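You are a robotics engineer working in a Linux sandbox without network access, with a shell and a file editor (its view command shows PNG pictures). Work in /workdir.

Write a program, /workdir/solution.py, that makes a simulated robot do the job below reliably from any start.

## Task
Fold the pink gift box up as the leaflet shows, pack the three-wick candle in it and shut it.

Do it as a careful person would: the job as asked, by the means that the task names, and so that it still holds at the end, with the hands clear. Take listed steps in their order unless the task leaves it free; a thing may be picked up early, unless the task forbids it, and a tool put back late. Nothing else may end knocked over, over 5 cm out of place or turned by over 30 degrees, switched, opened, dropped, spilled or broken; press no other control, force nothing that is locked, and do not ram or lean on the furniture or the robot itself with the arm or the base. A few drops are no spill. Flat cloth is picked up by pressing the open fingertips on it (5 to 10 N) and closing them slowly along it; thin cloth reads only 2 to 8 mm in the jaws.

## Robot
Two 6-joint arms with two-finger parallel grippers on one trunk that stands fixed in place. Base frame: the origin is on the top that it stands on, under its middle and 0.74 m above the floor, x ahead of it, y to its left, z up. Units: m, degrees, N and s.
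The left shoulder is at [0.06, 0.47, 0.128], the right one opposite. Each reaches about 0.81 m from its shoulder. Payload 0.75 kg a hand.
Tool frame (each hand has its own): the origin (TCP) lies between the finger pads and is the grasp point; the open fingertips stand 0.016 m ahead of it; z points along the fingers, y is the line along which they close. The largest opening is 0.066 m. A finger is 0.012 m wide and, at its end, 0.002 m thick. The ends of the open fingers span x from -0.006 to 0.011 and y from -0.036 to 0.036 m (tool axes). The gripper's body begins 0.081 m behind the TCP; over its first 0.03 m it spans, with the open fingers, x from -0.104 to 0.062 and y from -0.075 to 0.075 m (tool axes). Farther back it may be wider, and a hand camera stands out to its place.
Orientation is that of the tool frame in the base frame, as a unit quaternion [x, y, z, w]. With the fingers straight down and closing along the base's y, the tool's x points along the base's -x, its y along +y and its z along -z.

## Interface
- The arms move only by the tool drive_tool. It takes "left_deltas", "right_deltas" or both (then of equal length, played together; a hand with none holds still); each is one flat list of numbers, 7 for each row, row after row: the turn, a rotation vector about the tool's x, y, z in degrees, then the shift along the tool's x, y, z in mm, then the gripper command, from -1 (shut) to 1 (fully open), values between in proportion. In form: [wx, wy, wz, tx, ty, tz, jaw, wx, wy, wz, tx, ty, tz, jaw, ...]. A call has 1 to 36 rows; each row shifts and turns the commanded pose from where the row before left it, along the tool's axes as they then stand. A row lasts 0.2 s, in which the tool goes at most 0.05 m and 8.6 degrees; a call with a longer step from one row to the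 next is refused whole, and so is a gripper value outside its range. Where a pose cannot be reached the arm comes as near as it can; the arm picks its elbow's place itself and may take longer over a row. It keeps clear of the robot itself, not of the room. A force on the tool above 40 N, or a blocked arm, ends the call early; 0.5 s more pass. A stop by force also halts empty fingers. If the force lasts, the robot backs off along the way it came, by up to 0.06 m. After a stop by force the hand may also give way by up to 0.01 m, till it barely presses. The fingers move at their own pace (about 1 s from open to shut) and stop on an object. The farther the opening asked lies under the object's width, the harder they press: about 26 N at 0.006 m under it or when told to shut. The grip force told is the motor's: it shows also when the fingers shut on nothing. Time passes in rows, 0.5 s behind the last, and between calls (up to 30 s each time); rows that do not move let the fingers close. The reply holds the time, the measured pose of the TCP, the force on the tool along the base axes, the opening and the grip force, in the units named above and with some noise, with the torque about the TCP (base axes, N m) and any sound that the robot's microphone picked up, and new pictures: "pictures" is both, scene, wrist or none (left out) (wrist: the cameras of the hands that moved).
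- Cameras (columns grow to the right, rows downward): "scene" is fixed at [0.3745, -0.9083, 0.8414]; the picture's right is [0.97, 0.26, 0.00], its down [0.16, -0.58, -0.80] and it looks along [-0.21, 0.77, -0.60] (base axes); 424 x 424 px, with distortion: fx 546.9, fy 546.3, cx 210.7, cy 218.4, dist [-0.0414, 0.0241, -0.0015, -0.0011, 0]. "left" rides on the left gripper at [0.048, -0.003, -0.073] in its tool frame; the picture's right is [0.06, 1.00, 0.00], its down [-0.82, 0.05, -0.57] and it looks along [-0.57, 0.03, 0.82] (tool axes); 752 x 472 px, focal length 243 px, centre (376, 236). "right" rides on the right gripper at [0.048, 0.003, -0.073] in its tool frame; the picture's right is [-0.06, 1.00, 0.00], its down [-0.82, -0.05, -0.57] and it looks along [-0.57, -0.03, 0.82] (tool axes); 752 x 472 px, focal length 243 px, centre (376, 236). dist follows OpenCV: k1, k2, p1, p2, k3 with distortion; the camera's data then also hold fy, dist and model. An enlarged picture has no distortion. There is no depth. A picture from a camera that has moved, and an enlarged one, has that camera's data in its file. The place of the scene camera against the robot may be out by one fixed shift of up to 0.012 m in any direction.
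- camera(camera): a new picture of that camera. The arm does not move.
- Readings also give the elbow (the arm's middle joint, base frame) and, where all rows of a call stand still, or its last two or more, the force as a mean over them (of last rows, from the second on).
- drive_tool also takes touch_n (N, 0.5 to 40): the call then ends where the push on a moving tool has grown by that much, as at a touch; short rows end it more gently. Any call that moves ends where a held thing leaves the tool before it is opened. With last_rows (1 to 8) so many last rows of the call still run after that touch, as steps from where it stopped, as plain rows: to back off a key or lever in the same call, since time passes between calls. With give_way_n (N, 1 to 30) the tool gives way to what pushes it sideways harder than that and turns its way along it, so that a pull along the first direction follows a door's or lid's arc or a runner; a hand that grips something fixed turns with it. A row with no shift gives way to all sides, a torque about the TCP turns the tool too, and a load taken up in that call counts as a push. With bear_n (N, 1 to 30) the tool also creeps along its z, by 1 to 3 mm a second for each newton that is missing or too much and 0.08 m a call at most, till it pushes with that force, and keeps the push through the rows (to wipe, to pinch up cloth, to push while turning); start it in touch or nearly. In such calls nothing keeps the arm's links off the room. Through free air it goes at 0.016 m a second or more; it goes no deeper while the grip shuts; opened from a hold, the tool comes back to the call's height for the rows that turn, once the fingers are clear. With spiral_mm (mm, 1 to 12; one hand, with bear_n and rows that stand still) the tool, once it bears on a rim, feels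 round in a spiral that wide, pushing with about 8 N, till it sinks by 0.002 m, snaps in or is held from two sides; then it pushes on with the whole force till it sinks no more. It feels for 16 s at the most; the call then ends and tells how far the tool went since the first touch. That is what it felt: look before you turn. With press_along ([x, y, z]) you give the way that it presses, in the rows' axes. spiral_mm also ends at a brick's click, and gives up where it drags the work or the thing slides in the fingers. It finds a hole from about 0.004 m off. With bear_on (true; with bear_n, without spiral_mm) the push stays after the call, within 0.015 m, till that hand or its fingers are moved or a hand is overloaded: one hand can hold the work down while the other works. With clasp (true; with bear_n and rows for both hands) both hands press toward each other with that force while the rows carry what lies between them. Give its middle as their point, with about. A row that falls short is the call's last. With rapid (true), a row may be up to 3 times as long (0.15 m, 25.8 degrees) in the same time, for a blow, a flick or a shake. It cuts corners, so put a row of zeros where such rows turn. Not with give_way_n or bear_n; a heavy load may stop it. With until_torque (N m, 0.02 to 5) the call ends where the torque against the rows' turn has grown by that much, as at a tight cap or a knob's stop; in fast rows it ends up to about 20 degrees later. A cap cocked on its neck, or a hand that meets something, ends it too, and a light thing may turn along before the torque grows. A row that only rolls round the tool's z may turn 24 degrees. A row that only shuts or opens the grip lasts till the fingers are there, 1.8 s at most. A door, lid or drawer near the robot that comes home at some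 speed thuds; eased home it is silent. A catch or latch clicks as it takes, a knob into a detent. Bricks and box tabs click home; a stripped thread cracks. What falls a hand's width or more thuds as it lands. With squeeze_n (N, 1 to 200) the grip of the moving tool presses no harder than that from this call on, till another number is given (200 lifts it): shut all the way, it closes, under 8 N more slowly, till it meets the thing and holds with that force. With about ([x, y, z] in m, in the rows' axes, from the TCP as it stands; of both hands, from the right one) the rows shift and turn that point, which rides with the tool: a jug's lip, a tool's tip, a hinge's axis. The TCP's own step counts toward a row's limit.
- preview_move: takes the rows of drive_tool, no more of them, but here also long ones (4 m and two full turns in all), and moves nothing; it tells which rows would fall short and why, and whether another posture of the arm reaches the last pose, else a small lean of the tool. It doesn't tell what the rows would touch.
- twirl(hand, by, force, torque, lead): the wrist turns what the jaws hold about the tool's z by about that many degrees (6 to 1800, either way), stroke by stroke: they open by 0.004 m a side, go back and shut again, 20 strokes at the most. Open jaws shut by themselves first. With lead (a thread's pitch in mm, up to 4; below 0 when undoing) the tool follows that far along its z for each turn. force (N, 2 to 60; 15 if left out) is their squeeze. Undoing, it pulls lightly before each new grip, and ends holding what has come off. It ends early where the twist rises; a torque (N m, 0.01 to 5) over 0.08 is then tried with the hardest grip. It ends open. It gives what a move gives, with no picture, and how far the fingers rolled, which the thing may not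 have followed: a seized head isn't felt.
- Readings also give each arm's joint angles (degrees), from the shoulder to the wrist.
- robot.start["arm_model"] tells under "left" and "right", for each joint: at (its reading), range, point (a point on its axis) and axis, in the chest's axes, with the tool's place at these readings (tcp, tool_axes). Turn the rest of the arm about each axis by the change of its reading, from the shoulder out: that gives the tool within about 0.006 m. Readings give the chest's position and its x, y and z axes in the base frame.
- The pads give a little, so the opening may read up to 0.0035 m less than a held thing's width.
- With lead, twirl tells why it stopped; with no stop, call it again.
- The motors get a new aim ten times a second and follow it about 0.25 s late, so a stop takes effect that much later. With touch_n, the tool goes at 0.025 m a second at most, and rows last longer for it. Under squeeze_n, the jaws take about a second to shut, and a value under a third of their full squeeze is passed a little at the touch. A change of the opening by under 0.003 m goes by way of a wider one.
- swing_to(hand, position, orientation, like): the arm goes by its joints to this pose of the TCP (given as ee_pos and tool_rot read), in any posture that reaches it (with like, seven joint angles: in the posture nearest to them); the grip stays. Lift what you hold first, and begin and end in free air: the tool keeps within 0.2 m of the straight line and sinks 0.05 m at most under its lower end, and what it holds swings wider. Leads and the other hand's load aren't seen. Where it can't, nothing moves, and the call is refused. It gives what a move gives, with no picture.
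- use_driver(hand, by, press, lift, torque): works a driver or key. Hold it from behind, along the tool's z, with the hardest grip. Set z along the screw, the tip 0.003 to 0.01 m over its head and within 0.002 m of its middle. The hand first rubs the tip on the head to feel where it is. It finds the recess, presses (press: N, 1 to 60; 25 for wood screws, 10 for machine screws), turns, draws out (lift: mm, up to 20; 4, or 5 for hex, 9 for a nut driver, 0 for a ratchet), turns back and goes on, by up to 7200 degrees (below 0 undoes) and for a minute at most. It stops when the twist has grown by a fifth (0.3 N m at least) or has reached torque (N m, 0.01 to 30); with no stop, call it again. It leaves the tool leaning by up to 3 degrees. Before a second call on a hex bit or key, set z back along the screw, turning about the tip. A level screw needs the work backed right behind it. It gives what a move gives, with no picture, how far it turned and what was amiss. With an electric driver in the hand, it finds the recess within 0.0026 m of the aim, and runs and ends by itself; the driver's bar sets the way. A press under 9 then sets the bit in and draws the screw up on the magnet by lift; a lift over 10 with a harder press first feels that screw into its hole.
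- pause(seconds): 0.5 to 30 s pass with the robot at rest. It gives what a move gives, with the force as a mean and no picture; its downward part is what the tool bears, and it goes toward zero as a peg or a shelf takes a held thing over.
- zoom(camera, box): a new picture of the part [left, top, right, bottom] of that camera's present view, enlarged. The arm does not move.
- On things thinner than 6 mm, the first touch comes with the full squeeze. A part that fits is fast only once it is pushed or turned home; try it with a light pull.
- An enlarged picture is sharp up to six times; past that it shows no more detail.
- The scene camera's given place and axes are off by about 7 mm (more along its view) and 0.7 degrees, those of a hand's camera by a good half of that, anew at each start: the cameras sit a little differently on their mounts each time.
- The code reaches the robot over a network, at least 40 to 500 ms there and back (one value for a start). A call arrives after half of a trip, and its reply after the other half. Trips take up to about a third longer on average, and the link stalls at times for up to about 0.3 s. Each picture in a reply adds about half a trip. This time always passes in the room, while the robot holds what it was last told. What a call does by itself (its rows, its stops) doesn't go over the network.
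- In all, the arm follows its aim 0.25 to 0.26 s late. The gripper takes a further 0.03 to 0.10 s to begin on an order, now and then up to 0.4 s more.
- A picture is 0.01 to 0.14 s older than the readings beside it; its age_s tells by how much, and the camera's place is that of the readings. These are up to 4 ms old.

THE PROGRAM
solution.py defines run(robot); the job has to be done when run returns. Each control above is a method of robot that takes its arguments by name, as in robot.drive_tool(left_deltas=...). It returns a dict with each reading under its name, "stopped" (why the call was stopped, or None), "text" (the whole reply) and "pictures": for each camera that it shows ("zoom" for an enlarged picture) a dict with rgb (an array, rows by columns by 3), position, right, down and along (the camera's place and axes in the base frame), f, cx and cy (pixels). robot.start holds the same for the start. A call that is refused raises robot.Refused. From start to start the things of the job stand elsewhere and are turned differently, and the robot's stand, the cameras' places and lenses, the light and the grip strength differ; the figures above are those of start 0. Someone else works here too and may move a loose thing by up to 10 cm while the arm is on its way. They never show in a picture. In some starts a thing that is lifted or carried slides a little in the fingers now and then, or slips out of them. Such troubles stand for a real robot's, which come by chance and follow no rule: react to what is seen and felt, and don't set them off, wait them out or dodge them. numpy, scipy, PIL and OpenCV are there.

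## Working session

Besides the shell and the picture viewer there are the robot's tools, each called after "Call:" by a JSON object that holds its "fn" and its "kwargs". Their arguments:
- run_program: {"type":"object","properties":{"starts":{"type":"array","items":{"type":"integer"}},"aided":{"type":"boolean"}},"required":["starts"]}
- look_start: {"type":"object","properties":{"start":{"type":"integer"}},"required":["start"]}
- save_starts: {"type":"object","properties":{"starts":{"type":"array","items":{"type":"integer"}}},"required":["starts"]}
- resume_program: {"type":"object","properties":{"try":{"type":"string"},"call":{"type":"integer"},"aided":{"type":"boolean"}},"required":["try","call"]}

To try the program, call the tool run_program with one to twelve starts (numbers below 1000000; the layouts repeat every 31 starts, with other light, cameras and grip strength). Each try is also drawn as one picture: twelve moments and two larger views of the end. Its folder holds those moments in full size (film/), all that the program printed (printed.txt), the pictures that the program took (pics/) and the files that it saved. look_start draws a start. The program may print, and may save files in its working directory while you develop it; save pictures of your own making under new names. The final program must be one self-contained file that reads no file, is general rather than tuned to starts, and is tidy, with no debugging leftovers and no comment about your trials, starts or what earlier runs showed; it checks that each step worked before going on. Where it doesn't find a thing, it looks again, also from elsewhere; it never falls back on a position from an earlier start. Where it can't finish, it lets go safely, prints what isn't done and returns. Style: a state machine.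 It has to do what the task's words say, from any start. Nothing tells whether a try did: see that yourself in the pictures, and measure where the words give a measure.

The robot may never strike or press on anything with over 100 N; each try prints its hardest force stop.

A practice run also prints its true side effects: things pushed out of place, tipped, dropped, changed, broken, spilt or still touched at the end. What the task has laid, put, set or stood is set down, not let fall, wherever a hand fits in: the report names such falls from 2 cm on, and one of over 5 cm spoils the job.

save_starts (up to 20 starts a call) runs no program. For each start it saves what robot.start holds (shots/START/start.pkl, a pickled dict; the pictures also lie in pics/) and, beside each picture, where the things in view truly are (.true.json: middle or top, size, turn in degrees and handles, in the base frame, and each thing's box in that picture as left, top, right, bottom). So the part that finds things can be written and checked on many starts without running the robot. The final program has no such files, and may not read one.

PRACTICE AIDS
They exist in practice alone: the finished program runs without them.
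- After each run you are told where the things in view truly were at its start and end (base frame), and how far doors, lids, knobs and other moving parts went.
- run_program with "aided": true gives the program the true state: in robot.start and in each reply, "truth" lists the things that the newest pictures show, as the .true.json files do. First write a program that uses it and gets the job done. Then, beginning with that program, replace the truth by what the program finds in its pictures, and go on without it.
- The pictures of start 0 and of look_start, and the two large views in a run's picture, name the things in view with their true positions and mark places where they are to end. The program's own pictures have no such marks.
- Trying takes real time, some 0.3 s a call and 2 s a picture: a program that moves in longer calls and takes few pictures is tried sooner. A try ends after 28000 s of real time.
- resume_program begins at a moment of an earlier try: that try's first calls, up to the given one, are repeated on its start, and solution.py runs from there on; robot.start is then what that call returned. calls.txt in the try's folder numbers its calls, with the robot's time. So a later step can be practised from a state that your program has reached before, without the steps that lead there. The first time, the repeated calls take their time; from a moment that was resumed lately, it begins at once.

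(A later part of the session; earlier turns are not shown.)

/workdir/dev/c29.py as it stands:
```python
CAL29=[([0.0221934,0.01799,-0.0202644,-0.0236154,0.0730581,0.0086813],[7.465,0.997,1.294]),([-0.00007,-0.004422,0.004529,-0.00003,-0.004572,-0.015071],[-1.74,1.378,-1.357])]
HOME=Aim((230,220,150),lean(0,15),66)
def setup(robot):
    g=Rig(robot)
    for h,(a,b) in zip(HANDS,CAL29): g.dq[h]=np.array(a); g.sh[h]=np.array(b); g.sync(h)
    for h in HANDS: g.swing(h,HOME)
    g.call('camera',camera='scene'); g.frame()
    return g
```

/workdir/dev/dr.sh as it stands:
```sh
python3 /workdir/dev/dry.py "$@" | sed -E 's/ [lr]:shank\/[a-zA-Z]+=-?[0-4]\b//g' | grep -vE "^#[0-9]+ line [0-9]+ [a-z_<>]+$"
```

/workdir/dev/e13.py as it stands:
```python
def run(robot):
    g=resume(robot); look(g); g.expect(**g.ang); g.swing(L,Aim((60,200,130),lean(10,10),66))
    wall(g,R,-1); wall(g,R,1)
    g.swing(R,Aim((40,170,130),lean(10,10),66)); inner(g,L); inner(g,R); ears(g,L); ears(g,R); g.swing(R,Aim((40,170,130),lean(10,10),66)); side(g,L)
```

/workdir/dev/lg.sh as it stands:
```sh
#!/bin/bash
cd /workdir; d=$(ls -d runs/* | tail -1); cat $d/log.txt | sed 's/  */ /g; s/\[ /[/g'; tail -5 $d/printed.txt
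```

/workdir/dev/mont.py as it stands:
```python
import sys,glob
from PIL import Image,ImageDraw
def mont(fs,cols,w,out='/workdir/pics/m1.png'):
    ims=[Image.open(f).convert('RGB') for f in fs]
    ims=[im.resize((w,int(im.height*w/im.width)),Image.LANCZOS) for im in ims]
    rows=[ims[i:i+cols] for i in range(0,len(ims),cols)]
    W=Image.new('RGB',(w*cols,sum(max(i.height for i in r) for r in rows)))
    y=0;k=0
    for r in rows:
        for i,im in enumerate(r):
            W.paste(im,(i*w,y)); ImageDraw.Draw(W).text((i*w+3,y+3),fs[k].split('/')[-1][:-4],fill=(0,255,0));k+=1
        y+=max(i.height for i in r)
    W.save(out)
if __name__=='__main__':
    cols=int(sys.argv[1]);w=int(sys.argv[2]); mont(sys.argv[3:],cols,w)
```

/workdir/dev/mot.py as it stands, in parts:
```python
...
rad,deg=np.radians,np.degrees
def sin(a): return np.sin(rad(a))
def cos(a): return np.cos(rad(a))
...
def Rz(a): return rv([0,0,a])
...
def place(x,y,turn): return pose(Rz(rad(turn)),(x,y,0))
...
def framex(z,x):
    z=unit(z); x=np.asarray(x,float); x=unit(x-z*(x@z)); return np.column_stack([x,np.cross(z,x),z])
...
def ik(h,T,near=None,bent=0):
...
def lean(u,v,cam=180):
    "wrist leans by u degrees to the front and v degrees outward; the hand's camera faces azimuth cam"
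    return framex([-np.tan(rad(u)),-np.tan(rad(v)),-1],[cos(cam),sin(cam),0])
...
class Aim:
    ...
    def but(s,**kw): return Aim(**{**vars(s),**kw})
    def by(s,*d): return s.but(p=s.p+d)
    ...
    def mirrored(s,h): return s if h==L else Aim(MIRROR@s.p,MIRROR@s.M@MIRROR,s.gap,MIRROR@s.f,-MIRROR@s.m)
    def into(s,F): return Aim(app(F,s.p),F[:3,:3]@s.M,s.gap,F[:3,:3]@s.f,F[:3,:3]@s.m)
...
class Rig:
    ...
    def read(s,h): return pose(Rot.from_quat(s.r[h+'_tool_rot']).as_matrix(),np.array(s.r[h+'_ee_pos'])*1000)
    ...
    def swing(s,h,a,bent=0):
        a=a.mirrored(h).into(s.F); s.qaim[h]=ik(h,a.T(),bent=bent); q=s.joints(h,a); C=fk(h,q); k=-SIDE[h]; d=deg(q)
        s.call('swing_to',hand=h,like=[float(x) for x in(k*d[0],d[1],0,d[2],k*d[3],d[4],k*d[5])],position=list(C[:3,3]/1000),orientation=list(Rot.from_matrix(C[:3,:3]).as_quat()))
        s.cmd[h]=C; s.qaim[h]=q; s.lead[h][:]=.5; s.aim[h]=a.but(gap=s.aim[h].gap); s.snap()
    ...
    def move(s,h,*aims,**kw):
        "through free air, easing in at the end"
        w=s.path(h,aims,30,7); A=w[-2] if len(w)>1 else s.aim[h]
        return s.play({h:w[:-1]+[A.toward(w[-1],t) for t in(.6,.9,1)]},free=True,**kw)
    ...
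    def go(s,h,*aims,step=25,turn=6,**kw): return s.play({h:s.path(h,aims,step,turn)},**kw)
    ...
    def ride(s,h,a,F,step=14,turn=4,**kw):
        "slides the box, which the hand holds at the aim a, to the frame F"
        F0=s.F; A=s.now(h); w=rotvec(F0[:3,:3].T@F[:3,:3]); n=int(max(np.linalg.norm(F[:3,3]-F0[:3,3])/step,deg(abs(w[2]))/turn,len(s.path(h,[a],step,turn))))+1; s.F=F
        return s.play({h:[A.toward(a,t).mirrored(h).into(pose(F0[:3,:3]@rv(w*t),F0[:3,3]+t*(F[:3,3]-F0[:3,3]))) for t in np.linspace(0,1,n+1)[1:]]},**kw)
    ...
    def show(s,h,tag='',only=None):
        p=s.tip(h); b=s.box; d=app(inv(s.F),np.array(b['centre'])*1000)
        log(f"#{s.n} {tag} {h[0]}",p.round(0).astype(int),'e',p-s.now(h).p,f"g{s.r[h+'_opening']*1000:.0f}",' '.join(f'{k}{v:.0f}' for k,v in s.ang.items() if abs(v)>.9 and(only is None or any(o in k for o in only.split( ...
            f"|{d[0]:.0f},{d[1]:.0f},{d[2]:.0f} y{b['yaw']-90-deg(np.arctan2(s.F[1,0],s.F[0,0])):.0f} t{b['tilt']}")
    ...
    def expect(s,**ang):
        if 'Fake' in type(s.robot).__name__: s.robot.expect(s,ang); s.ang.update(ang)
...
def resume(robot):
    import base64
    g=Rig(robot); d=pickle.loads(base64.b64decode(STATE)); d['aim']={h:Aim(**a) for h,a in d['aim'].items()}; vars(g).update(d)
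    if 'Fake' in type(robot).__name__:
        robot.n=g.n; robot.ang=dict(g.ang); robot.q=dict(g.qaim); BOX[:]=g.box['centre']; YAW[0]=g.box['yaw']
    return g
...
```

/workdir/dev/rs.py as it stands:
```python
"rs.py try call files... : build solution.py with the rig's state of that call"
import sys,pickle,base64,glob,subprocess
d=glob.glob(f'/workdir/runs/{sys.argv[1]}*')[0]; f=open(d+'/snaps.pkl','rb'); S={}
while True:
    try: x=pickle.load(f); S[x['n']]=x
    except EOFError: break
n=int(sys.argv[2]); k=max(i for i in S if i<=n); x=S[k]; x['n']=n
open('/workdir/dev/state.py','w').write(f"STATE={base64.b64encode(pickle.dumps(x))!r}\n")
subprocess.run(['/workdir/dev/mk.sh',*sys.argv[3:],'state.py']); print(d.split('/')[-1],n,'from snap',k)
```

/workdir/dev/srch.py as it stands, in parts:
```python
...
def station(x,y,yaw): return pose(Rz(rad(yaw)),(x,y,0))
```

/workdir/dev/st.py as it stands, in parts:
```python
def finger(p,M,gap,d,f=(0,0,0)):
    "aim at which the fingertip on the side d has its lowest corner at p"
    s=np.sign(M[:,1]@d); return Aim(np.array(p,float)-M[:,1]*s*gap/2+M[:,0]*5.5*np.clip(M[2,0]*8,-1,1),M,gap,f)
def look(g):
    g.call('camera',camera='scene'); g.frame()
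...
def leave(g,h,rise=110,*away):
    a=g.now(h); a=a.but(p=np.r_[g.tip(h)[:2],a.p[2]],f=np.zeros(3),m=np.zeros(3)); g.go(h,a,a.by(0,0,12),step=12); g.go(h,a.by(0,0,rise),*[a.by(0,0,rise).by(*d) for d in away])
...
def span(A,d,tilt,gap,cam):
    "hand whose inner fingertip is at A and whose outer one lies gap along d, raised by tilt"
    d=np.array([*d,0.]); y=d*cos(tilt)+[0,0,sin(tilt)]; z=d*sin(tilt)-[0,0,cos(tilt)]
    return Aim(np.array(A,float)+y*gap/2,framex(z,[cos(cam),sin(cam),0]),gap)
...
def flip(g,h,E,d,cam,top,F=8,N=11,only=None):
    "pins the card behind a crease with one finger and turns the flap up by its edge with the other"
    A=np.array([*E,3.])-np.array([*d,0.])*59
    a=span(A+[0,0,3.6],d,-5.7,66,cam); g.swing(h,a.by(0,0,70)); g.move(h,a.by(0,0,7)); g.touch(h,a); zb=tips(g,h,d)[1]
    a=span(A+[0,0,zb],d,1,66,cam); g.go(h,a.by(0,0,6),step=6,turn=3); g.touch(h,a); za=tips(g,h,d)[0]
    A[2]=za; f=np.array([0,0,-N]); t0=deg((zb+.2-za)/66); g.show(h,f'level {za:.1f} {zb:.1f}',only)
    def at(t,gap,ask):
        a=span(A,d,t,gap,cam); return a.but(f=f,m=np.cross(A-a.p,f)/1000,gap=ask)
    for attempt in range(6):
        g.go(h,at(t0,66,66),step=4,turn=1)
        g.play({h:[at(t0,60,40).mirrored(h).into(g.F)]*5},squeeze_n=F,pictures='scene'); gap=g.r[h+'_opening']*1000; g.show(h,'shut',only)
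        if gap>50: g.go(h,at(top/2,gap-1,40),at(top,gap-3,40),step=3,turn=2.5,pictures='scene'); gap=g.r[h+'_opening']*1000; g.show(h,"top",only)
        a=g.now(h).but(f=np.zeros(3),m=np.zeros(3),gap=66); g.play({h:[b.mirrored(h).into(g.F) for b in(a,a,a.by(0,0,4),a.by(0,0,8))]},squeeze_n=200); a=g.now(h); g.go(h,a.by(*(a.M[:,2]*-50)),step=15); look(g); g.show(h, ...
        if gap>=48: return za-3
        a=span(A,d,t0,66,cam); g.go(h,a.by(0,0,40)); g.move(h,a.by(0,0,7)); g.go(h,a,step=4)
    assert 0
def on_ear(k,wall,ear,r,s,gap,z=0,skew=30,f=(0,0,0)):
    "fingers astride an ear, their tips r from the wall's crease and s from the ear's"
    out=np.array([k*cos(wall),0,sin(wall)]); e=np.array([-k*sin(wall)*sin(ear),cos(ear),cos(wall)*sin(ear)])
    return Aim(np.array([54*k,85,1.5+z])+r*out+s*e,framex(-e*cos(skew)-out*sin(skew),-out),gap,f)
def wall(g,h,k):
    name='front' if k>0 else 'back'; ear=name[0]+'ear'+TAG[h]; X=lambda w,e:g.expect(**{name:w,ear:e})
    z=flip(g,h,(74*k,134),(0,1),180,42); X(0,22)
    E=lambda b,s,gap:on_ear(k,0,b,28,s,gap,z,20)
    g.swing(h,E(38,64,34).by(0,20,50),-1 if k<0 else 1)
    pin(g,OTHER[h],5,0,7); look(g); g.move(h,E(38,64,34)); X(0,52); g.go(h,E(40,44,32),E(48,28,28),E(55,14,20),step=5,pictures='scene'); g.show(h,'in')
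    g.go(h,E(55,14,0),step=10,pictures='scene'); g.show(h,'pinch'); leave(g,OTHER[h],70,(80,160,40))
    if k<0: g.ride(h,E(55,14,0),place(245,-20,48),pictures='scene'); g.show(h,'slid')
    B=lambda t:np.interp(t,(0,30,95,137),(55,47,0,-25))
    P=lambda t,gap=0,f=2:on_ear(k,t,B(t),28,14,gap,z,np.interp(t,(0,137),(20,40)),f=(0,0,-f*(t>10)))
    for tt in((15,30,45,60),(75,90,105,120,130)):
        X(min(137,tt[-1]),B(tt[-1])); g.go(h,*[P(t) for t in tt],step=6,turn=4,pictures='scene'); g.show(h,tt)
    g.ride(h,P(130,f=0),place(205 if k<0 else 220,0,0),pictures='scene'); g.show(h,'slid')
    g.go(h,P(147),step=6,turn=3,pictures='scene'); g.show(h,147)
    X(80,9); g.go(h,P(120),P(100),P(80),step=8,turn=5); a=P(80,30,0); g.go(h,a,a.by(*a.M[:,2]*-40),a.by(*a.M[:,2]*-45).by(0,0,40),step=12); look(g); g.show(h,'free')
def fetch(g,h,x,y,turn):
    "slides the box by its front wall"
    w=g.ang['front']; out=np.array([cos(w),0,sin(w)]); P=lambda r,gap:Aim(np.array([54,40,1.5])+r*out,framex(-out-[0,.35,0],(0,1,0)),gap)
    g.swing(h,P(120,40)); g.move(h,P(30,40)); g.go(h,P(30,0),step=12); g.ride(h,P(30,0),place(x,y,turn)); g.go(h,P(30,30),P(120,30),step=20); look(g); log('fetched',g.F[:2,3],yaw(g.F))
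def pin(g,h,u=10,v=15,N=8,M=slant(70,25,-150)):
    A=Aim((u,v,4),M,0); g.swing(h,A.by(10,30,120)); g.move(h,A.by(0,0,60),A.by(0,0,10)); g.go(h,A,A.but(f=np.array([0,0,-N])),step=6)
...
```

```bash
cd /workdir/dev; python3 - <<'E'
s=open('st.py').read()
a=s.index('def on_ear('); b=s.index('def fetch(')
s=s[:a]+'''def on_ear(k,wall,ear,r,s,gap,z=0,skew=30,f=(0,0,0)):
    "fingers astride an ear, their tips r from the wall's crease and s from the ear's"
    out=np.array([k*cos(wall),0,sin(wall)]); e=np.array([-k*sin(wall)*sin(ear),cos(ear),cos(wall)*sin(ear)])
    return Aim(np.array([54*k,85,1.5+z])+r*out+s*e,framex(-e*cos(skew)-out*sin(skew),out*k),gap,f)
def wall(g,h,k):
    name='front' if k>0 else 'back'; ear=name[0]+'ear'+TAG[h]; X=lambda w,e:g.expect(**{name:w,ear:e})
    z=flip(g,h,(74*k,134),(0,1),180,38); X(0,20)
    B=lambda t:np.interp(t,(0,30,95,137),(45,45,0,-25)); S=lambda t:np.interp(t,(0,75,137),(5,42,42) if k>0 else (15,30,40))
    P=lambda t,gap=0,f=2:on_ear(k,t,B(t),26,14,gap,z,S(t),f=(0,0,-f*(t>10)))
    E=lambda v,w:finger((78*k,v,z+w),P(0).M,32,(0,1,0))
    g.swing(h,E(160,60),k)
    pin(g,OTHER[h],5,0,7); look(g); g.move(h,E(150,6)); g.go(h,E(142,2),E(120,2),step=6,pictures='scene'); g.show(h,'under'); X(0,45); g.go(h,P(0,20),step=5,pictures='scene'); g.show(h,'in')
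    g.go(h,P(0),step=10,pictures='scene'); g.show(h,'pinch'); leave(g,OTHER[h],70,(80,160,40))
    g.ride(h,P(0),place(245,-20,48) if k<0 else place(225,10,30),pictures='scene'); g.show(h,'slid')
    for tt in((15,30,45,60),(75,90,105,120,130)):
        X(min(137,tt[-1]),B(tt[-1])); g.go(h,*[P(t) for t in tt],step=6,turn=4,pictures='scene'); g.show(h,tt)
    if k<0: g.ride(h,P(130,f=0),place(205,-10,10),pictures='scene'); g.show(h,'slid')
    g.go(h,P(147),step=6,turn=3,pictures='scene'); g.show(h,147)
    X(80,9); g.go(h,P(120),P(100),P(80),step=8,turn=5)
    if k>0: g.ride(h,P(80),place(215,0,0),pictures='scene'); g.show(h,'slid')
    a=P(80,30,0); g.go(h,a,a.by(*a.M[:,2]*-40),a.by(*a.M[:,2]*-45).by(0,0,40),step=12); look(g); g.show(h,'free')
'''+s[b:]
s=s.replace("g.go(h,a.by(*(a.M[:,2]*-50)),step=15)","g.go(h,a.by(*(a.M[:,2]*-15)).by(0,0,10),span(A+[0,0,60],d,10,66,cam),step=15)")
open('st.py','w').write(s)
E
python3 rs.py 032 11 mot.py geo.py c29.py st.py e13.py; ./dr.sh q | head -30
```

```text
032_start29 11 from snap 10
  swing left [ -71.  -20.  128.   -6.   55. -107.]
  swing right [ 58.   9. 106.   6.  64.  17.]
  swing right [  31.    4.  129. -119.  -55.  -43.]
  swing left [ -72.    5.  105.    2.   41. -152.]
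#40 line 275 wall r:shank/bearR=-6
  swing right [54. 17. 94.  4. 65. 44.]
  swing right [ 32.   9. 120.  58.  54. 163.]
  swing left [ -66.    8.  101.  -17.   47. -107.]
#69 line 275 wall r:shank/fearR=-6
  swing right [ 48.   2. 105.  15.  73.  43.]
  swing left [-60.  -1. 119.  -2.  53. -58.]
  swing left [-50.  -0. 108. -13.  68. -44.]
  swing right [ 57.   0. 117.   4.  58.  56.]
  swing right [ 48.   2. 105.  15.  73.  43.]
  swing left [-44.   8. 104. -23.  71. -32.]
  swing right [58. 10. 98. 23. 58. 89.]
#106 line 294 ear Lrail/Rrail=15
  swing right [ 41.  10. 101.  24.  76.  32.]
  swing left [-60.   9. 100. -22.  53. -89.]
  swing right [ 48.   2. 105.  15.  73.  43.]
  swing left [-30.  -9. 139. -50.  56.   8.]
  swing right [58. 10. 98. 23. 58. 89.]
#147 line 313 side Lrail/Rrail=12
#148 line 313 side Lrail/Rrail=10 Lrail/Rcam=14
#149 line 313 side Lrail/Rrail=11 Lrail/Rcam=15
#150 line 313 side Lrail/Rrail=13
#152 line 315 side Lrail/Rrail=14
calls 154 time 303
```

Call:
{"fn": "resume_program", "kwargs": {"try": "032_start29", "call": 11, "aided": true}}

```text
start 29: the program crashed; ended at 156 s after 64 calls; force stops 0; side effects: none; picture: runs/045_start29/film.png
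truly, at the start (base frame, m): pink gift box middle [0.222, -0.014, 0.002], turned 89.0 degrees; three-wick candle middle [0.108, 0.269, 0.017], turned 28.0 degrees; pink gift box inside top [0.218, -0.014, 0.003], turned 89.0 degrees; pink gift box left front ear middle [0.3, -0.123, 0.002], turned to -0.0 degrees (shut 90.0, open 0.0); pink gift box front wall middle [0.302, -0.014, 0.002], turned to 0.0 degrees (shut 90.0, open 0.0); pink gift box left outer wall middle [0.22, -0.129, 0.002], turned to -0.0 degrees (shut 90.0, open 0.0); pink gift box left wall top middle [0.22, -0.158, 0.002], turned to 0.0 degrees (shut 90.0, open 0.0); pink gift box right front ear middle [0.302, 0.094, 0.002], turned to -0.0 degrees (shut 90.0, open 0.0); pink gift box left inner wall middle [0.22, -0.188, 0.002], turned to 0.0 degrees (shut 90.0, open 0.0); pink gift box left back ear middle [0.141, -0.121, 0.002], turned to 0.0 degrees (shut 90.0, open 0.0); pink gift box right outer wall middle [0.223, 0.101, 0.002], turned to -0.0 degrees (shut 90.0, open 0.0); pink gift box back wall middle [0.141, -0.013, 0.002], turned to -0.0 degrees (shut 90.0, open 0.0); pink gift box right inner wall middle [0.223, 0.161, 0.002], turned to 0.0 degrees (shut 90.0, open 0.0); pink gift box right wall top middle [0.223, 0.131, 0.002], turned to 0.0 degrees (shut 90.0, open 0.0); pink gift box right back ear middle [0.143, 0.096, 0.002], turned to 0.0 degrees (shut 90.0, open 0.0); pink gift box left lid wing middle [0.06, -0.108, 0.002], turned to 0.0 degrees (shut 90.0, open 0.0)
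truly, at the end (base frame, m): pink gift box middle [0.162, -0.134, 0.002], turned 157.0 degrees; three-wick candle middle [0.108, 0.269, 0.017], turned 28.0 degrees; pink gift box inside top [0.16, -0.138, 0.003], turned 157.0 degrees; pink gift box left front ear middle [0.281, -0.111, 0.029], turned to 48.3 degrees (shut 90.0, open 0.0); pink gift box left inner wall middle [0.322, -0.202, 0.003], turned to 0.7 degrees (shut 90.0, open 0.0); pink gift box left wall top middle [0.295, -0.191, 0.002], turned to 1.0 degrees (shut 90.0, open 0.0); pink gift box left outer wall middle [0.268, -0.179, 0.002], turned to 0.5 degrees (shut 90.0, open 0.0); pink gift box left lid wing middle [0.209, -0.266, 0.097], turned to 18.7 degrees (shut 90.0, open 0.0); pink gift box left back ear middle [0.236, -0.237, 0.024], turned to 2.8 degrees (shut 90.0, open 0.0); pink gift box front wall middle [0.192, -0.063, 0.014], turned to 28.6 degrees (shut 90.0, open 0.0); pink gift box lid middle [0.12, -0.233, 0.093], turned to -1.1 degrees (shut 90.0, open 0.0); pink gift box back wall middle [0.136, -0.196, 0.025], turned to 60.2 degrees (shut 90.0, open 0.0); pink gift box tuck flap middle [0.105, -0.268, 0.157], turned to -0.0 degrees (shut 90.0, open 0.0); pink gift box right front ear middle [0.092, -0.022, 0.014], turned to 0.5 degrees (shut 90.0, open 0.0); pink gift box right lid wing middle [0.031, -0.196, 0.093], turned to 0.4 degrees (shut 90.0, open 0.0); pink gift box right outer wall middle [0.056, -0.089, 0.002], turned to 0.6 degrees (shut 90.0, open 0.0)
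truly, parts that move: pink gift box left front ear turns from 90 (shut) to 0 (open) degrees: -0 at the start, -0 to 88.7 on the way, 48.3 at the end; pink gift box front wall turns from 90 (shut) to 0 (open) degrees: 0 at the start, 0 to 53.9 on the way, 28.6 at the end; pink gift box left outer wall turns from 90 (shut) to 0 (open) degrees: -0 at the start, -0 to 3.1 on the way, 0.5 at the end; pink gift box left wall top turns from 90 (shut) to 0 (open) degrees: 0 at the start, 0 to 5.1 on the way, 1 at the end; pink gift box right front ear turns from 90 (shut) to 0 (open) degrees: -0 at the start, -0 to 0.6 on the way, 0.5 at the end; pink gift box left inner wall turns from 90 (shut) to 0 (open) degrees: 0 at the start, 0 to 0.7 on the way, 0.7 at the end; pink gift box left back ear turns from 90 (shut) to 0 (open) degrees: 0 at the start, -14 to 44.8 on the way, 2.8 at the end; pink gift box right outer wall turns from 90 (shut) to 0 (open) degrees: -0 at the start, -0 to 2.7 on the way, 0.6 at the end
Traceback (most recent call last):
  File "solution.py", line 319, in run
    g.swing(R,Aim((40,170,130),lean(10,10),66)); inner(g,L); inner(g,R); ears(g,L); ears(g,R); g.swing(R,Aim((40,170,130),lean(10,10),66)); side(g,L)
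                                                 ~~~~~^^^^^
  File "solution.py", line 300, in inner
    t=TAG[h]; g.z=flip(g,h,(15,198),(0,1),180,42,only='outer top inner'); g.expect(**{'top'+t:8,'inner'+t:16}); g.swing(h,Aim((40,170,130),lean(10,10),66))
                  ~~~~^^^^^^^^^^^^^^^^^^^^^^^^^^^^^^^^^^^^^^^^^^^^^^^^^^
  File "solution.py", line 245, in flip
    a=span(A+[0,0,3.6],d,-5.7,66,cam); g.swing(h,a.by(0,0,70)); g.move(h,a.by(0,0,7)); g.touch(h,a); zb=tips(g,h,d)[1]
                                       ~~~~~~~^^^^^^^^^^^^^^^^
  File "solution.py", line 93, in swing
    s.call('swing_to',hand=h,like=[float(x) for x in(k*d[0],d[1],0,d[2],k*d[3],d[4],k*d[5])],position=list(C[:3,3]/1000),orientation=list(Rot.from_matrix(C[:3,:3]).as_quat()))
    ~~~~~~^^^^^^^^^^^^^^^^^^^^^^^^^^^^^^^^^^^^^^^^^^^^^^^^^^^^^^^^^^^^^^^^^^^^^^^^^^^^^^^^^^^^^^^^^^^^^^^^^^^^^^^^^^^^^^^^^^^^^^^^^^^^^^^^^^^^^^^^^^^^^^^^^^^^^^^^^^^^^^^^^^^^^
  File "solution.py", line 84, in call
    r=getattr(s.robot,name)(**kw); s.r={**s.r,'stopped':None,**r}; s.n+=1
Refused: it found no way there; nothing moved
```

```bash
cd /workdir/dev; ./lg.sh | cut -c1-170
```

```text
#18 level 1.7 -0.8 r [-75 108 2] e [-1.4 0.1 -0.5] g64 |0,0,2 y0 t0
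#20 shut r [-75 105 0] e [-1.5 0.4 -0.3] g58 |0,-1,2 y0 t0
#21 top r [-80 97 18] e [-5.5 -0.2 -0.8] g54 bearR44 |-1,-1,2 y-2 t0
#24 free r [-72 111 63] e [-1.1 0.6 -4.1] g66 bearR17 |0,-0,2 y0 t0
#31 under r [-74 110 14] e [-1.2 0.8 0.8] g33 bearR17 |-0,1,2 y0 t0
#32 in r [-81 95 10] e [-0.5 0.4 -0.5] g20 bearR30 |-0,1,2 y0 t0
#33 pinch r [-81 94 10] e [-1. -0.7 0.4] g2 bearR44 |-0,1,2 y0 t0
#36 slid r [-77 94 11] e [3.2 -0.5 1. ] g2 bearR45 |4,1,2 y1 t0
#37 (15, 30, 45, 60) r [-63 97 27] e [-0.8 -0.3 1.1] g2 bearR35 back48 |21,-16,2 y-11 t0
#38 (75, 90, 105, 120, 130) r [-42 103 21] e [-0.8 4.4 -2.1] g2 topR1 bearR-2 back125 |34,-26,2 y-22 t0
#39 slid r [-40 98 22] e [0.9 0.4 -1.5] g2 topR1 back125 |39,-22,2 y-24 t1
#40 147 r [-34 100 19] e [1.4 1.9 0.1] g2 front1 bearL-3 topR1 bearR-14 back139 |32,-14,2 y-16 t0
#43 free r [-61 142 90] e [1.3 2. -0.1] g30 fearR1 front1 bearL-1 topR1 bearR3 back74 |0,0,2 y0 t0
#48 level 1.8 -0.8 r [72 109 2] e [-2.1 0.6 -0.3] g64 fearR1 bearL-1 topR1 bearR3 back74 |-0,-1,2 y0 t0
#50 shut r [72 106 0] e [-2.1 0.7 -0.4] g58 fearR1 bearL-1 topR1 bearR3 back74 |0,0,2 y0 t0
#51 top r [72 98 18] e [-2.3 1.3 -0.3] g54 fearR46 bearL-1 topR1 bearR3 back73 |1,2,2 y-1 t0
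#54 free r [73 112 60] e [-1. 1.5 -7.2] g66 fearR19 bearL-1 topR1 bearR3 back73 |0,0,2 y0 t0
#61 under r [75 110 13] e [-0.4 0.7 0.4] g32 fearR19 bearL-1 topR1 bearR3 back72 |-0,0,2 y0 t0
#62 in r [80 95 11] e [-0.1 0. 0.6] g20 fearR31 bearL-1 topR1 bearR3 back72 |-0,0,2 y0 t0
#63 pinch r [80 94 10] e [0.3 -1.1 -0.3] g2 fearR44 bearL-1 topR1 bearR3 back72 |-0,0,2 y0 t0
#66 slid r [78 94 11] e [-1.8 -1.3 0.7] g2 fearR45 bearL-1 topR1 bearR3 back72 |-3,-1,2 y0 t0
#67 (15, 30, 45, 60) r [61 98 26] e [-1.3 0.4 0.1] g2 fearR50 front38 bearL-1 topR1 bearR3 back69 |-48,-59,2 y33 t0
STOPPED stopped in row 23 (right hand): the arm was blocked; the commanded pose is now the measure
#68 (75, 90, 105, 120, 130) r [45 95 37] e [-0. 0. 0.] g12 outerL2 fearR85 front53 bearL-1 topR1 bearR3 back64 wingR3 lid-2 |-49,-133,7 y-283 t3
STOPPED stopped in row 9 (right hand): the arm was blocked; the commanded pose is now the measured
#69 147 r [46 94 40] e [0. -0. 0.] g19 topL1 outerL3 fearR89 front54 topR1 bearR3 back50 wingR43 lid-3 |-50,-133,7 y-284 t3
#71 slid r [60 98 30] e [4.2 -0.9 3.6] g2 topL1 outerL1 fearR76 front51 topR1 bearR3 back57 wingR25 lid-2 |-42,-126,4 y71 t2
#73 free r [46 101 101] e [1.4 2.4 3.9] g30 topL1 fearR48 front29 topR1 bearR3 back60 wingR19 lid-1 |0,-0,2 y0 t0
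           ~~~~~~~~~~~~^^
Refused: it found no way there; nothing moved
```

```bash
cd /workdir/dev
cat > t.py <<'E'
exec(open('/workdir/dev/srch.py').read())
B=lambda t:np.interp(t,(0,30,95,137),(45,45,0,-25))
def trace(h,k,F,fc,S):
    q=None; o=[]; m={}
    for t in range(0,148,7):
        a=on_ear(k,t,B(t),26,14,0,0,S)
        if (k>0)!=fc: a=a.but(M=a.M@Rz(np.pi))
        T=a.mirrored(h).into(F).T(); q=ik(h,T,q,1 if q is None else 0); o.append(q)
    return deg(np.unwrap(np.array(o),axis=0))
for h,k,sts in((L,1,((245,-20,48),(245,-50,48),(245,-50,60),(230,-50,35),(230,-80,20),(230,-80,0))),(R,-1,((245,-20,48),(245,-50,48),(230,20,20),(220,0,30)))):
  for st in sts:
    d=trace(h,k,station(*st),0,28)
    print(h,k,st,'el',d[:,2].max().round(),'q4',d[[0,5,10,15,-1],3].round(),'q5',abs(d[:,4]).min().round(),'q6',d[[0,5,10,15,-1],5].round())
E
python3 t.py
```

```text
left 1 (245, -20, 48) el 144.0 q4 [-139.  -94.  -74.  -67.  -92.] q5 6.0 q6 [ 43.   3.  11.  45. 110.]
left 1 (245, -50, 48) el 139.0 q4 [-142. -100.  -77.  -70.  -95.] q5 6.0 q6 [ 42.   9.  15.  49. 114.]
left 1 (245, -50, 60) el 141.0 q4 [170.  68.  82.  89.  70.] q5 16.0 q6 [ 71. 184. 202. 238. 299.]
left 1 (230, -50, 35) el 140.0 q4 [-108.  -83.  -50.  -41.  -74.] q5 2.0 q6 [ 25.   7.   3.  36. 107.]
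left 1 (230, -80, 20) el 135.0 q4 [-80. -70.  -6.   0. -40.] q5 6.0 q6 [  9.  12. -19.  17.  93.]
left 1 (230, -80, 0) el 127.0 q4 [ -59.  -60. -120. -122. -145.] q5 24.0 q6 [  2.  23. 119. 164. 224.]
right -1 (245, -20, 48) el 136.0 q4 [87. 47. 53. 57. 48.] q5 46.0 q6 [105. 167. 201. 241. 294.]
right -1 (245, -50, 48) el 139.0 q4 [84. 46. 51. 55. 46.] q5 48.0 q6 [102. 164. 198. 238. 291.]
right -1 (230, 20, 20) el 148.0 q4 [176.  72.  85.  91.  72.] q5 16.0 q6 [ 67. 180. 197. 233. 294.]
right -1 (220, 0, 30) el 150.0 q4 [140.  64.  72.  77.  62.] q5 27.0 q6 [ 84. 174. 198. 235. 293.]
```

```bash
cd /workdir/dev; python3 - <<'E'
s=open('st.py').read()
s=s.replace("framex(-e*cos(skew)-out*sin(skew),out*k)","framex(-e*cos(skew)-out*sin(skew),-out)")
s=s.replace("B=lambda t:np.interp(t,(0,30,95,137),(45,45,0,-25)); S=lambda t:np.interp(t,(0,75,137),(5,42,42) if k>0 else (15,30,40))","B=lambda t:np.interp(t,(0,30,90,147),(45,42,0,-32))")
s=s.replace("gap,z,S(t),f=","gap,z,27,f=").replace("on_ear(k,t,B(t),26,14","on_ear(k,t,B(t),24,14")
s=s.replace("g.swing(h,E(160,60),k)","g.swing(h,E(160,60),-1)")
s=s.replace("    g.ride(h,P(0),place(245,-20,48) if k<0 else place(225,10,30),pictures='scene'); g.show(h,'slid')","    if k<0: g.ride(h,P(0),place(245,-20,48),pictures='scene'); g.show(h,'slid')")
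s=s.replace("    if k<0: g.ride(h,P(130,f=0),place(205,-10,10),pictures='scene'); g.show(h,'slid')\n","    if k<0: g.ride(h,P(130,f=0),place(225,0,30),pictures='scene'); g.show(h,'slid')\n")
s=s.replace("    if k>0: g.ride(h,P(80),place(215,0,0),pictures='scene'); g.show(h,'slid')","    g.ride(h,P(80),place(215,0,0) if k>0 else place(195,-10,10),pictures='scene'); g.show(h,'slid')")
open('st.py','w').write(s)
E
python3 rs.py 032 11 mot.py geo.py c29.py st.py e13.py; ./dr.sh q | head -24
```

```text
032_start29 11 from snap 10
  swing left [ -71.  -20.  128.   -6.   55. -107.]
  swing right [ 58.   9. 106.   6.  64.  17.]
  swing right [  31.   -1.  139. -103.  -45.  -55.]
  swing left [ -72.    5.  105.    2.   41. -152.]
#31 line 269 wall r:rail/table=11
#32 line 269 wall r:rail/table=8
#33 line 270 wall r:rail/table=8
#36 line 271 wall r:rail/table=8
#40 line 275 wall r:shank/bearR=-6
#43 line 278 wall r:elbow=-154
  swing right [56. 16. 96.  4. 65. 45.]
  swing right [  30.   23.  103. -130.  -79.  169.]
  swing left [ -68.    8.  102.  -16.   47. -108.]
#62 line 269 wall r:rail/table=11
#63 line 269 wall r:rail/table=8
#64 line 270 wall r:rail/table=8
#69 line 275 wall r:shank/fearR=-6
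  swing right [ 48.   2. 105.  15.  73.  43.]
  swing left [-60.  -1. 119.  -2.  53. -58.]
  swing left [-50.  -0. 108. -13.  68. -44.]
  swing right [ 57.   0. 117.   4.  58.  56.]
  swing right [ 48.   2. 105.  15.  73.  43.]
  swing left [-44.   8. 104. -23.  71. -32.]
  swing right [58. 10. 98. 23. 58. 89.]
```

Call:
{"fn": "resume_program", "kwargs": {"try": "032_start29", "call": 11, "aided": true}}

```text
start 29: the program ran to its end; ended at 316 s after 144 calls; force stops 0; side effects: none; picture: runs/046_start29/film.png
truly, at the start (base frame, m): pink gift box middle [0.222, -0.014, 0.002], turned 89.0 degrees; three-wick candle middle [0.108, 0.269, 0.017], turned 28.0 degrees; pink gift box inside top [0.218, -0.014, 0.003], turned 89.0 degrees; pink gift box left front ear middle [0.3, -0.123, 0.002], turned to -0.0 degrees (shut 90.0, open 0.0); pink gift box front wall middle [0.302, -0.014, 0.002], turned to 0.0 degrees (shut 90.0, open 0.0); pink gift box left outer wall middle [0.22, -0.129, 0.002], turned to -0.0 degrees (shut 90.0, open 0.0); pink gift box left wall top middle [0.22, -0.158, 0.002], turned to 0.0 degrees (shut 90.0, open 0.0); pink gift box right front ear middle [0.302, 0.094, 0.002], turned to -0.0 degrees (shut 90.0, open 0.0); pink gift box left inner wall middle [0.22, -0.188, 0.002], turned to 0.0 degrees (shut 90.0, open 0.0); pink gift box left back ear middle [0.141, -0.121, 0.002], turned to 0.0 degrees (shut 90.0, open 0.0); pink gift box right outer wall middle [0.223, 0.101, 0.002], turned to -0.0 degrees (shut 90.0, open 0.0); pink gift box back wall middle [0.141, -0.013, 0.002], turned to -0.0 degrees (shut 90.0, open 0.0); pink gift box right inner wall middle [0.223, 0.161, 0.002], turned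 to 0.0 degrees (shut 90.0, open 0.0); pink gift box right wall top middle [0.223, 0.131, 0.002], turned to 0.0 degrees (shut 90.0, open 0.0); pink gift box right back ear middle [0.143, 0.096, 0.002], turned to 0.0 degrees (shut 90.0, open 0.0); pink gift box left lid wing middle [0.06, -0.108, 0.002], turned to 0.0 degrees (shut 90.0, open 0.0)
truly, at the end (base frame, m): pink gift box middle [0.221, 0.008, 0.002], turned 84.0 degrees; three-wick candle middle [0.108, 0.269, 0.017], turned 28.0 degrees; pink gift box inside top [0.217, 0.008, 0.003], turned 84.0 degrees; pink gift box right inner wall middle [0.232, 0.115, 0.071], turned to 65.1 degrees (shut 90.0, open 0.0); pink gift box right wall top middle [0.233, 0.129, 0.047], turned to 8.7 degrees (shut 90.0, open 0.0); pink gift box right front ear middle [0.275, 0.093, 0.034], turned to 75.4 degrees (shut 90.0, open 0.0); pink gift box right outer wall middle [0.232, 0.111, 0.023], turned to 52.8 degrees (shut 90.0, open 0.0); pink gift box right back ear middle [0.185, 0.102, 0.034], turned to 77.5 degrees (shut 90.0, open 0.0); pink gift box left front ear middle [0.257, -0.086, 0.034], turned to 78.1 degrees (shut 90.0, open 0.0); pink gift box right lid wing middle [0.129, 0.114, 0.096], turned to 0.2 degrees (shut 90.0, open 0.0); pink gift box left inner wall middle [0.204, -0.164, 0.011], turned to 20.0 degrees (shut 90.0, open 0.0); pink gift box left wall top middle [0.206, -0.137, 0.002], turned to 1.0 degrees (shut 90.0, open 0.0); pink gift box left outer wall middle [0.209, -0.107, 0.002], turned to 0.1 degrees (shut 90.0, open 0.0); pink gift box left back ear middle [0.166, -0.081, 0.034], turned to 69.3 degrees (shut 90.0, open 0.0); pink gift box lid middle [0.119, 0.018, 0.095], turned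 to -0.1 degrees (shut 90.0, open 0.0); pink gift box front wall middle [0.287, 0.001, 0.025], turned to 63.1 degrees (shut 90.0, open 0.0)
truly, parts that move: pink gift box left front ear turns from 90 (shut) to 0 (open) degrees: -0 at the start, -30.5 to 151 on the way, 78.1 at the end; pink gift box front wall turns from 90 (shut) to 0 (open) degrees: 0 at the start, 0 to 142.8 on the way, 63.1 at the end; pink gift box left outer wall turns from 90 (shut) to 0 (open) degrees: -0 at the start, -0.2 to 3.3 on the way, 0.1 at the end; pink gift box left wall top turns from 90 (shut) to 0 (open) degrees: 0 at the start, 0 to 3.1 on the way, 1 at the end; pink gift box right front ear turns from 90 (shut) to 0 (open) degrees: -0 at the start, -9.6 to 146.1 on the way, 75.4 at the end; pink gift box left inner wall turns from 90 (shut) to 0 (open) degrees: 0 at the start, 0 to 47.5 on the way, 20 at the end; pink gift box left back ear turns from 90 (shut) to 0 (open) degrees: 0 at the start, -30.2 to 135 on the way, 69.3 at the end; pink gift box right outer wall turns from 90 (shut) to 0 (open) degrees: -0 at the start, -0.2 to 98.2 on the way, 52.8 at the end
```

```bash
cd /workdir/dev; ./lg.sh | cut -c1-170 | grep -v "level\|shut"
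```

```text
#21 top r [-79 96 18] e [-5.4 -0.2 -0.9] g54 bearR43 |-1,-1,2 y-2 t0
#24 free r [-74 111 63] e [-0.4 0.5 -4. ] g66 bearR17 |0,0,2 y0 t0
#31 under r [-72 114 14] e [1.3 4. 0.7] g32 bearR17 |0,0,2 y0 t0
#32 in r [-77 95 10] e [1.2 0.6 0.2] g20 bearR30 |0,0,2 y0 t0
#33 pinch r [-78 94 10] e [0.3 -1. 0.2] g2 bearR44 |0,0,2 y0 t0
#36 slid r [-74 94 11] e [3.5 -0.6 1.1] g2 bearR45 |2,1,2 y-0 t0
#37 (15, 30, 45, 60) r [-62 100 23] e [-0.4 1.9 -0.2] g2 bearR20 back55 |-2,-1,2 y2 t0
#38 (75, 90, 105, 120, 130) r [-43 99 23] e [-0.5 0.9 0.9] g2 bearR-22 back128 |-1,-1,2 y2 t0
#39 slid r [-39 98 22] e [3.6 0. 0.4] g2 bearR-20 back128 |6,-1,2 y-1 t0
#40 147 r [-37 97 21] e [0.9 0.2 1.6] g2 bearR-30 back142 |4,-1,2 y0 t0
#42 slid r [-57 98 22] e [-0.5 -0.8 -1.8] g2 fearR1 outerR1 bearR-7 back79 |-26,14,2 y16 t0
#44 free r [-67 138 86] e [0.2 -1.4 1.4] g30 fearR1 bearR-6 back76 |0,0,2 y-0 t0
#52 top r [72 97 18] e [-2.5 1.1 -0.2] g53 fearR45 bearR-6 back75 |1,2,2 y-0 t0
#55 free r [70 112 60] e [-0.6 0.6 -7.1] g66 fearR19 bearR-6 back74 |0,0,2 y0 t0
#62 under r [75 114 15] e [2.3 3.3 1. ] g32 fearR19 bearL-1 bearR-6 back74 |0,1,2 y0 t0
#63 in r [80 96 11] e [1.6 1. 0.7] g20 fearR28 bearL-1 bearR-6 back74 |0,1,2 y0 t0
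#64 pinch r [80 92 10] e [2.1 -2.6 0. ] g2 fearR44 bearL-1 bearR-6 back74 |-0,1,2 y0 t0
#67 (15, 30, 45, 60) r [62 98 26] e [-0.1 0.4 2. ] g2 fearR20 front58 bearL-1 bearR-6 back73 |-3,-2,2 y0 t0
#68 (75, 90, 105, 120, 130) r [41 98 24] e [-2. -0.3 1.8] g2 fearR-22 front130 bearL-1 bearR-6 back73 |-3,-2,2 y2 t0
#69 147 r [38 97 22] e [-0.3 -0.2 2.4] g3 fearL-10 fearR-30 front143 bearL-1 bearR-6 back72 |-3,-2,2 y2 t0
#71 slid r [54 98 26] e [-2.1 -0.7 1.5] g2 fearL-1 fearR2 front81 bearL-1 outerR2 bearR-6 back71 |3,5,5 y-3 t2
#73 free r [60 140 85] e [0.1 -1.1 0.1] g30 fearL-1 front77 bearL-1 bearR-6 back71 |0,-0,2 y0 t0
#82 top l [11 163 19] e [-4.3 4. -0.5] g53 innerL43 topL6 |-0,1,2 y0 t0
#85 free l [10 175 66] e [-1.4 -1. -1.6] g66 innerL18 topL1 |0,0,2 y0 t0
#95 top r [14 162 21] e [-0.8 1.2 0. ] g57 innerL18 topL1 topR3 innerR48 |0,0,2 y0 t0
#98 free r [14 173 65] e [-0.9 -0.1 -2.7] g66 innerL18 topL1 topR1 innerR20 |0,0,2 y0 t0
#106 (0, 30, 60, 90) [0.8 -3.2 -6.4] l [26 91 27] e [0.3 0.8 -3.6] g0 fearL85 front87 bearL-1 bearR-6 back71 |0,0,2 y0 t0
#107 (115, 135, 150) [-0.4 1.3 4.2] l [40 58 27] e [1.6 -0.2 -0.3] g0 fearL146 front68 bearL-1 bearR-6 back71 |0,0,2 y0 t0
#109 free l [33 132 77] e [-0.4 1.5 -1.5] g0 fearL75 front67 bearL-1 bearR-6 back71 |0,0,2 y0 t0
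#111 (0, 30, 60, 90) [-1. 0.8 0.7] l [-30 90 34] e [-0.8 0.1 0.2] g0 fearL75 front67 bearL82 bearR-6 back71 |0,-1,2 y1 t0
#112 (115, 135, 150) [-0.8 1. 0.6] l [-45 57 28] e [-3.4 -0.8 -1.2] g0 fearL75 front67 bearL150 bearR-6 back65 |0,-1,2 y1 t0
#114 free l [-34 130 82] e [2.2 -0.5 0.7] g0 fearL75 front67 bearL78 bearR-6 back64 |0,-1,2 y1 t0
#123 (0, 30, 60, 90) [-0. -1.5 -4.7] r [32 89 32] e [0.5 -0.8 -2.7] g0 fearL75 fearR86 front80 bearL78 bearR-6 back64 |0,0,2 y0 t0
#124 (115, 135, 150) [-0.7 1.6 4.8] r [45 59 32] e [2. 0.8 2.1] g0 fearL75 fearR151 front63 bearL78 bearR-6 back64 |0,0,2 y0 t0
#126 free r [38 132 80] e [0. 1.4 -2.4] g0 fearL75 fearR78 front63 bearL78 bearR-6 back64 |0,0,2 y0 t0
#128 (0, 30, 60, 90) [-0.5 1.2 1.6] r [-31 89 38] e [2.3 -0.9 1.5] g0 fearL75 fearR78 front63 bearL77 bearR76 back69 |3,7,2 y-2 t0
#129 (115, 135, 150) [-1. 0.4 -0.9] r [-45 57 32] e [-1.1 -0.8 1.6] g0 fearL75 fearR78 front63 bearL77 bearR135 back61 |3,7,2 y-2 t0
#131 free r [-38 132 84] e [1.4 1.9 0.8] g0 fearL75 fearR78 front63 bearL77 bearR69 back61 |3,7,2 y-2 t0
#141 under l [6 196 6] e [3. 3.3 0.8] g0 innerL18 fearL75 fearR78 front63 bearL77 topR1 innerR20 bearR69 back61 |0,-1,2 y0 t0
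#142 ((12, 25), (30, 35)) l [3 155 67] e [0.3 -1.7 0.7] g0 innerL42 topL13 outerL22 fearL75 fearR78 front63 bearL77 topR1 innerR20 bearR69 back61 |0,-1,2 y0 t0
#143 ((50, 48), (70, 60)) l [2 84 88] e [-0.9 -0.3 0.3] g0 innerL33 topL8 outerL79 fearL84 fearR78 front63 bearL84 topR1 innerR20 bearR69 back61 |0,-1,2 y0 t0
#144 ((85, 75),) l [2 71 73] e [-0.6 -0.1 1.7] g30 innerL42 topL13 outerL95 fearL100 fearR78 front63 bearL99 topR1 innerR20 bearR69 back61 |0,-1,2 y0 t0
#145 ((90, 95),) l [2 73 58] e [-0.6 -1.2 3. ] g55 innerL62 topL17 outerL98 fearL108 fearR78 front63 bearL107 topR1 innerR20 bearR69 back61 |0,-1,2 y0 t0
#146 ((90, 115),) l [2 80 46] e [-0.3 0.7 2.2] g60 innerL90 topL17 outerL96 fearL104 fearR78 front63 bearL103 topR1 innerR20 bearR69 back61 |0,-2,2 y0 t0
#148 135 l [3 76 43] e [0.5 -3.3 9.1] g48 innerL103 topL14 outerL94 fearL99 fearR78 front63 bearL98 topR1 innerR20 bearR69 back62 |0,-2,2 y0 t0
#149 155 l [3 73 36] e [0.3 -7.2 10.9] g33 innerL114 topL18 outerL90 fearL90 fearR78 front63 bearL90 topR1 innerR20 bearR69 back62 |0,-2,2 y0 t0
#150 170 l [3 73 35] e [0.2 -10.3 14.5] g29 innerL114 topL20 outerL90 fearL90 fearR78 front63 bearL90 topR1 innerR20 bearR69 back62 |0,-2,2 y0 t0
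#151 180 l [3 73 35] e [0.3 -12.3 16.2] g29 innerL114 topL20 outerL90 fearL89 fearR78 front63 bearL89 topR1 innerR20 bearR69 back62 |0,-2,2 y0 t0
#153 free l [2 87 106] e [-0.2 1.2 -3.6] g40 innerL65 topL9 outerL53 fearL75 fearR78 front63 bearL78 topR1 innerR20 bearR69 back63 |0,-1,2 y0 t0
```

```bash
cd /workdir; ls runs/046*/pics | grep zoom; python3 dev/mont.py 2 700 runs/046*/pics/*zoom.png
```

```text
159_zoom.json
159_zoom.png
164_zoom.json
164_zoom.png
```

View /workdir/pics/m1.png

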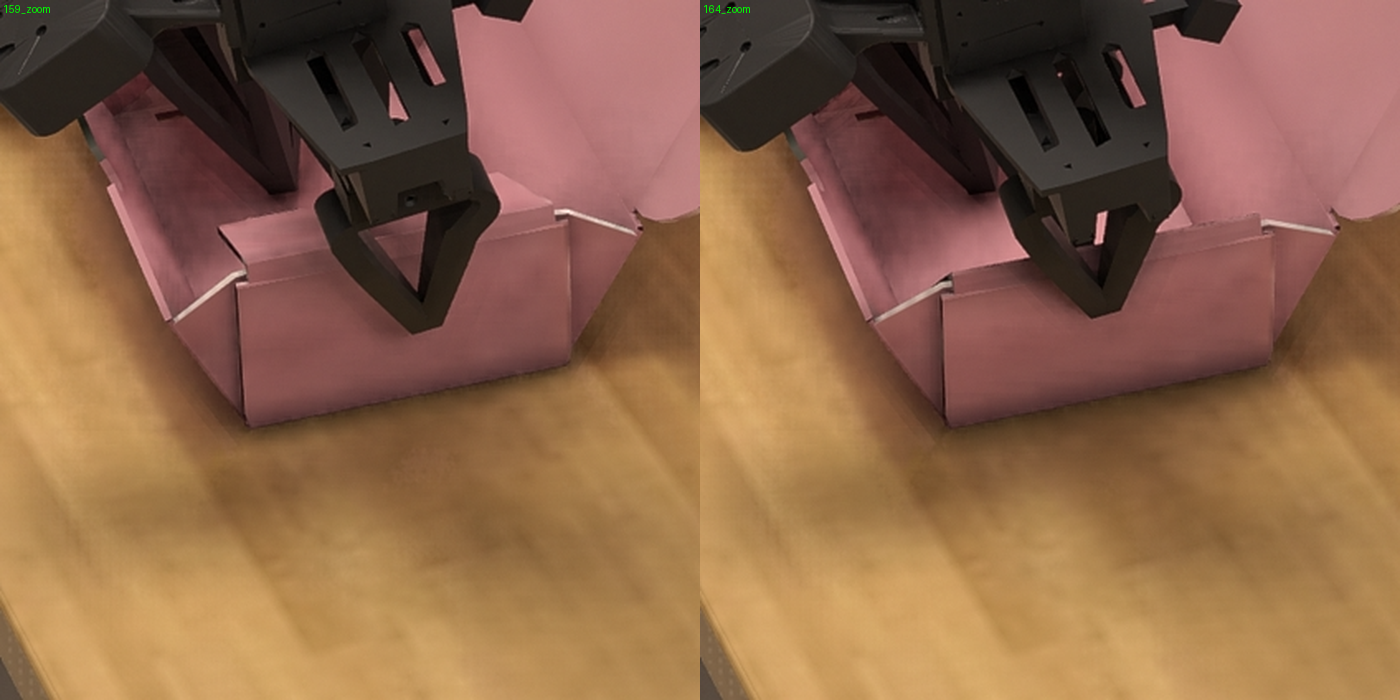

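```bash
cd /workdir/dev
python3 - <<'E'
s=open('st.py').read()
s=s.replace("B=lambda t:np.interp(t,(0,30,90,147),(45,42,0,-32))","B=lambda t:np.interp(t,(0,30,90,135,155,170),(45,42,0,-25,-55,-72))")
s=s.replace("    g.go(h,P(147),step=6,turn=3,pictures='scene'); g.show(h,147)\n    X(80,9); g.go(h,P(120),P(100),P(80),step=8,turn=5)",
"    for t,f in((145,5),(155,9),(163,12),(170,14)): X(t,B(t)); g.go(h,P(t,f=f),step=6,turn=3,pictures='scene'); g.show(h,t)\n    X(88,0); g.go(h,P(155,f=6),P(135,f=3),P(110),P(88),step=8,turn=5)")
s=s.replace("g.ride(h,P(80),place(215,0,0) if k>0 else place(195,-10,10)","g.ride(h,P(88,f=0),place(215,0,0) if k>0 else place(195,-10,10)").replace("a=P(80,30,0)","a=P(88,30,0)")
s+='''def probe(g,h,*dd):
    def P(w,r,gap): out=np.array([cos(w),0,sin(w)]); return Aim(np.array([54,40,1.5])+r*out,framex(-out-[0,.35,0],(0,1,0)),gap,(0,0,-4*(gap==0)))
    w=g.ang['front']; g.swing(h,P(w,120,40))
    for d in dd:
        w=g.ang['front']; g.move(h,P(w,30,40)); g.go(h,P(w,30,0).but(f=np.zeros(3)),step=12); g.go(h,P(w+d,30,0),pictures='scene'); g.show(h,d,'front'); g.go(h,P(w+d/2,30,0),P(w+d/2,30,44)); look(g); g.show(h,'free','front')
    g.go(h,P(90,120,40))
'''
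open('st.py','w').write(s)
open('e13.py','w').write('''def run(robot):
    g=resume(robot); look(g); g.expect(**g.ang); g.swing(L,Aim((60,200,130),lean(10,10),66))
    wall(g,R,-1); wall(g,R,1); probe(g,R,-8,-16,10,20,-25,30)
''')
E
python3 rs.py 032 11 mot.py geo.py c29.py st.py e13.py; ./dr.sh | head -24
```

```text
032_start29 11 from snap 10
#31 line 269 wall r:rail/table=11
#32 line 269 wall r:rail/table=8
#33 line 270 wall r:rail/table=8
#36 line 271 wall r:rail/table=8
#42 line 275 wall r:lim5=-1
#43 line 275 wall r:lim5=-4 r:jump=-357
#44 line 276 wall r:lim5=-2 r:jump=-355 r:cam/innerR=8
#45 line 277 wall r:cam/innerR=8
#46 line 278 wall r:elbow=-154
#65 line 269 wall r:rail/table=11
#66 line 269 wall r:rail/table=8
#67 line 270 wall r:rail/table=8
#72 line 275 wall r:d405/wingR=5
#73 line 275 wall r:d405/wingR=-7
#74 line 275 wall r:lim3=7 r:d405/wingR=-14
#75 line 275 wall r:lim3=-3 r:jump=-353 r:motor/wingR=7 r:d405/wingR=-12 r:wrist/wingR=5
#76 line 276 wall r:lim3=-1 r:jump=-348 r:cam/innerR=8
#77 line 277 wall r:cam/innerR=8
#83 line 320 probe r:shank/front=-6
#93 line 320 probe r:shank/front=-5
#98 line 320 probe r:rail/lid=-5 r:rail/wingR=-3
#108 line 320 probe r:rail/lid=-15 r:motor/lid=-1 r:d405/lid=-0 r:wrist/lid=-7 r:motor/tuck=6 r:d405/tuck=-3 r:wrist/tuck=-17 r:rail/wingR=-13 r:motor/wingR=2 r:wrist/wingR=-4
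#109 line 320 probe r:rail/lid=4 r:rail/wingR=5
calls 111 time 202
```

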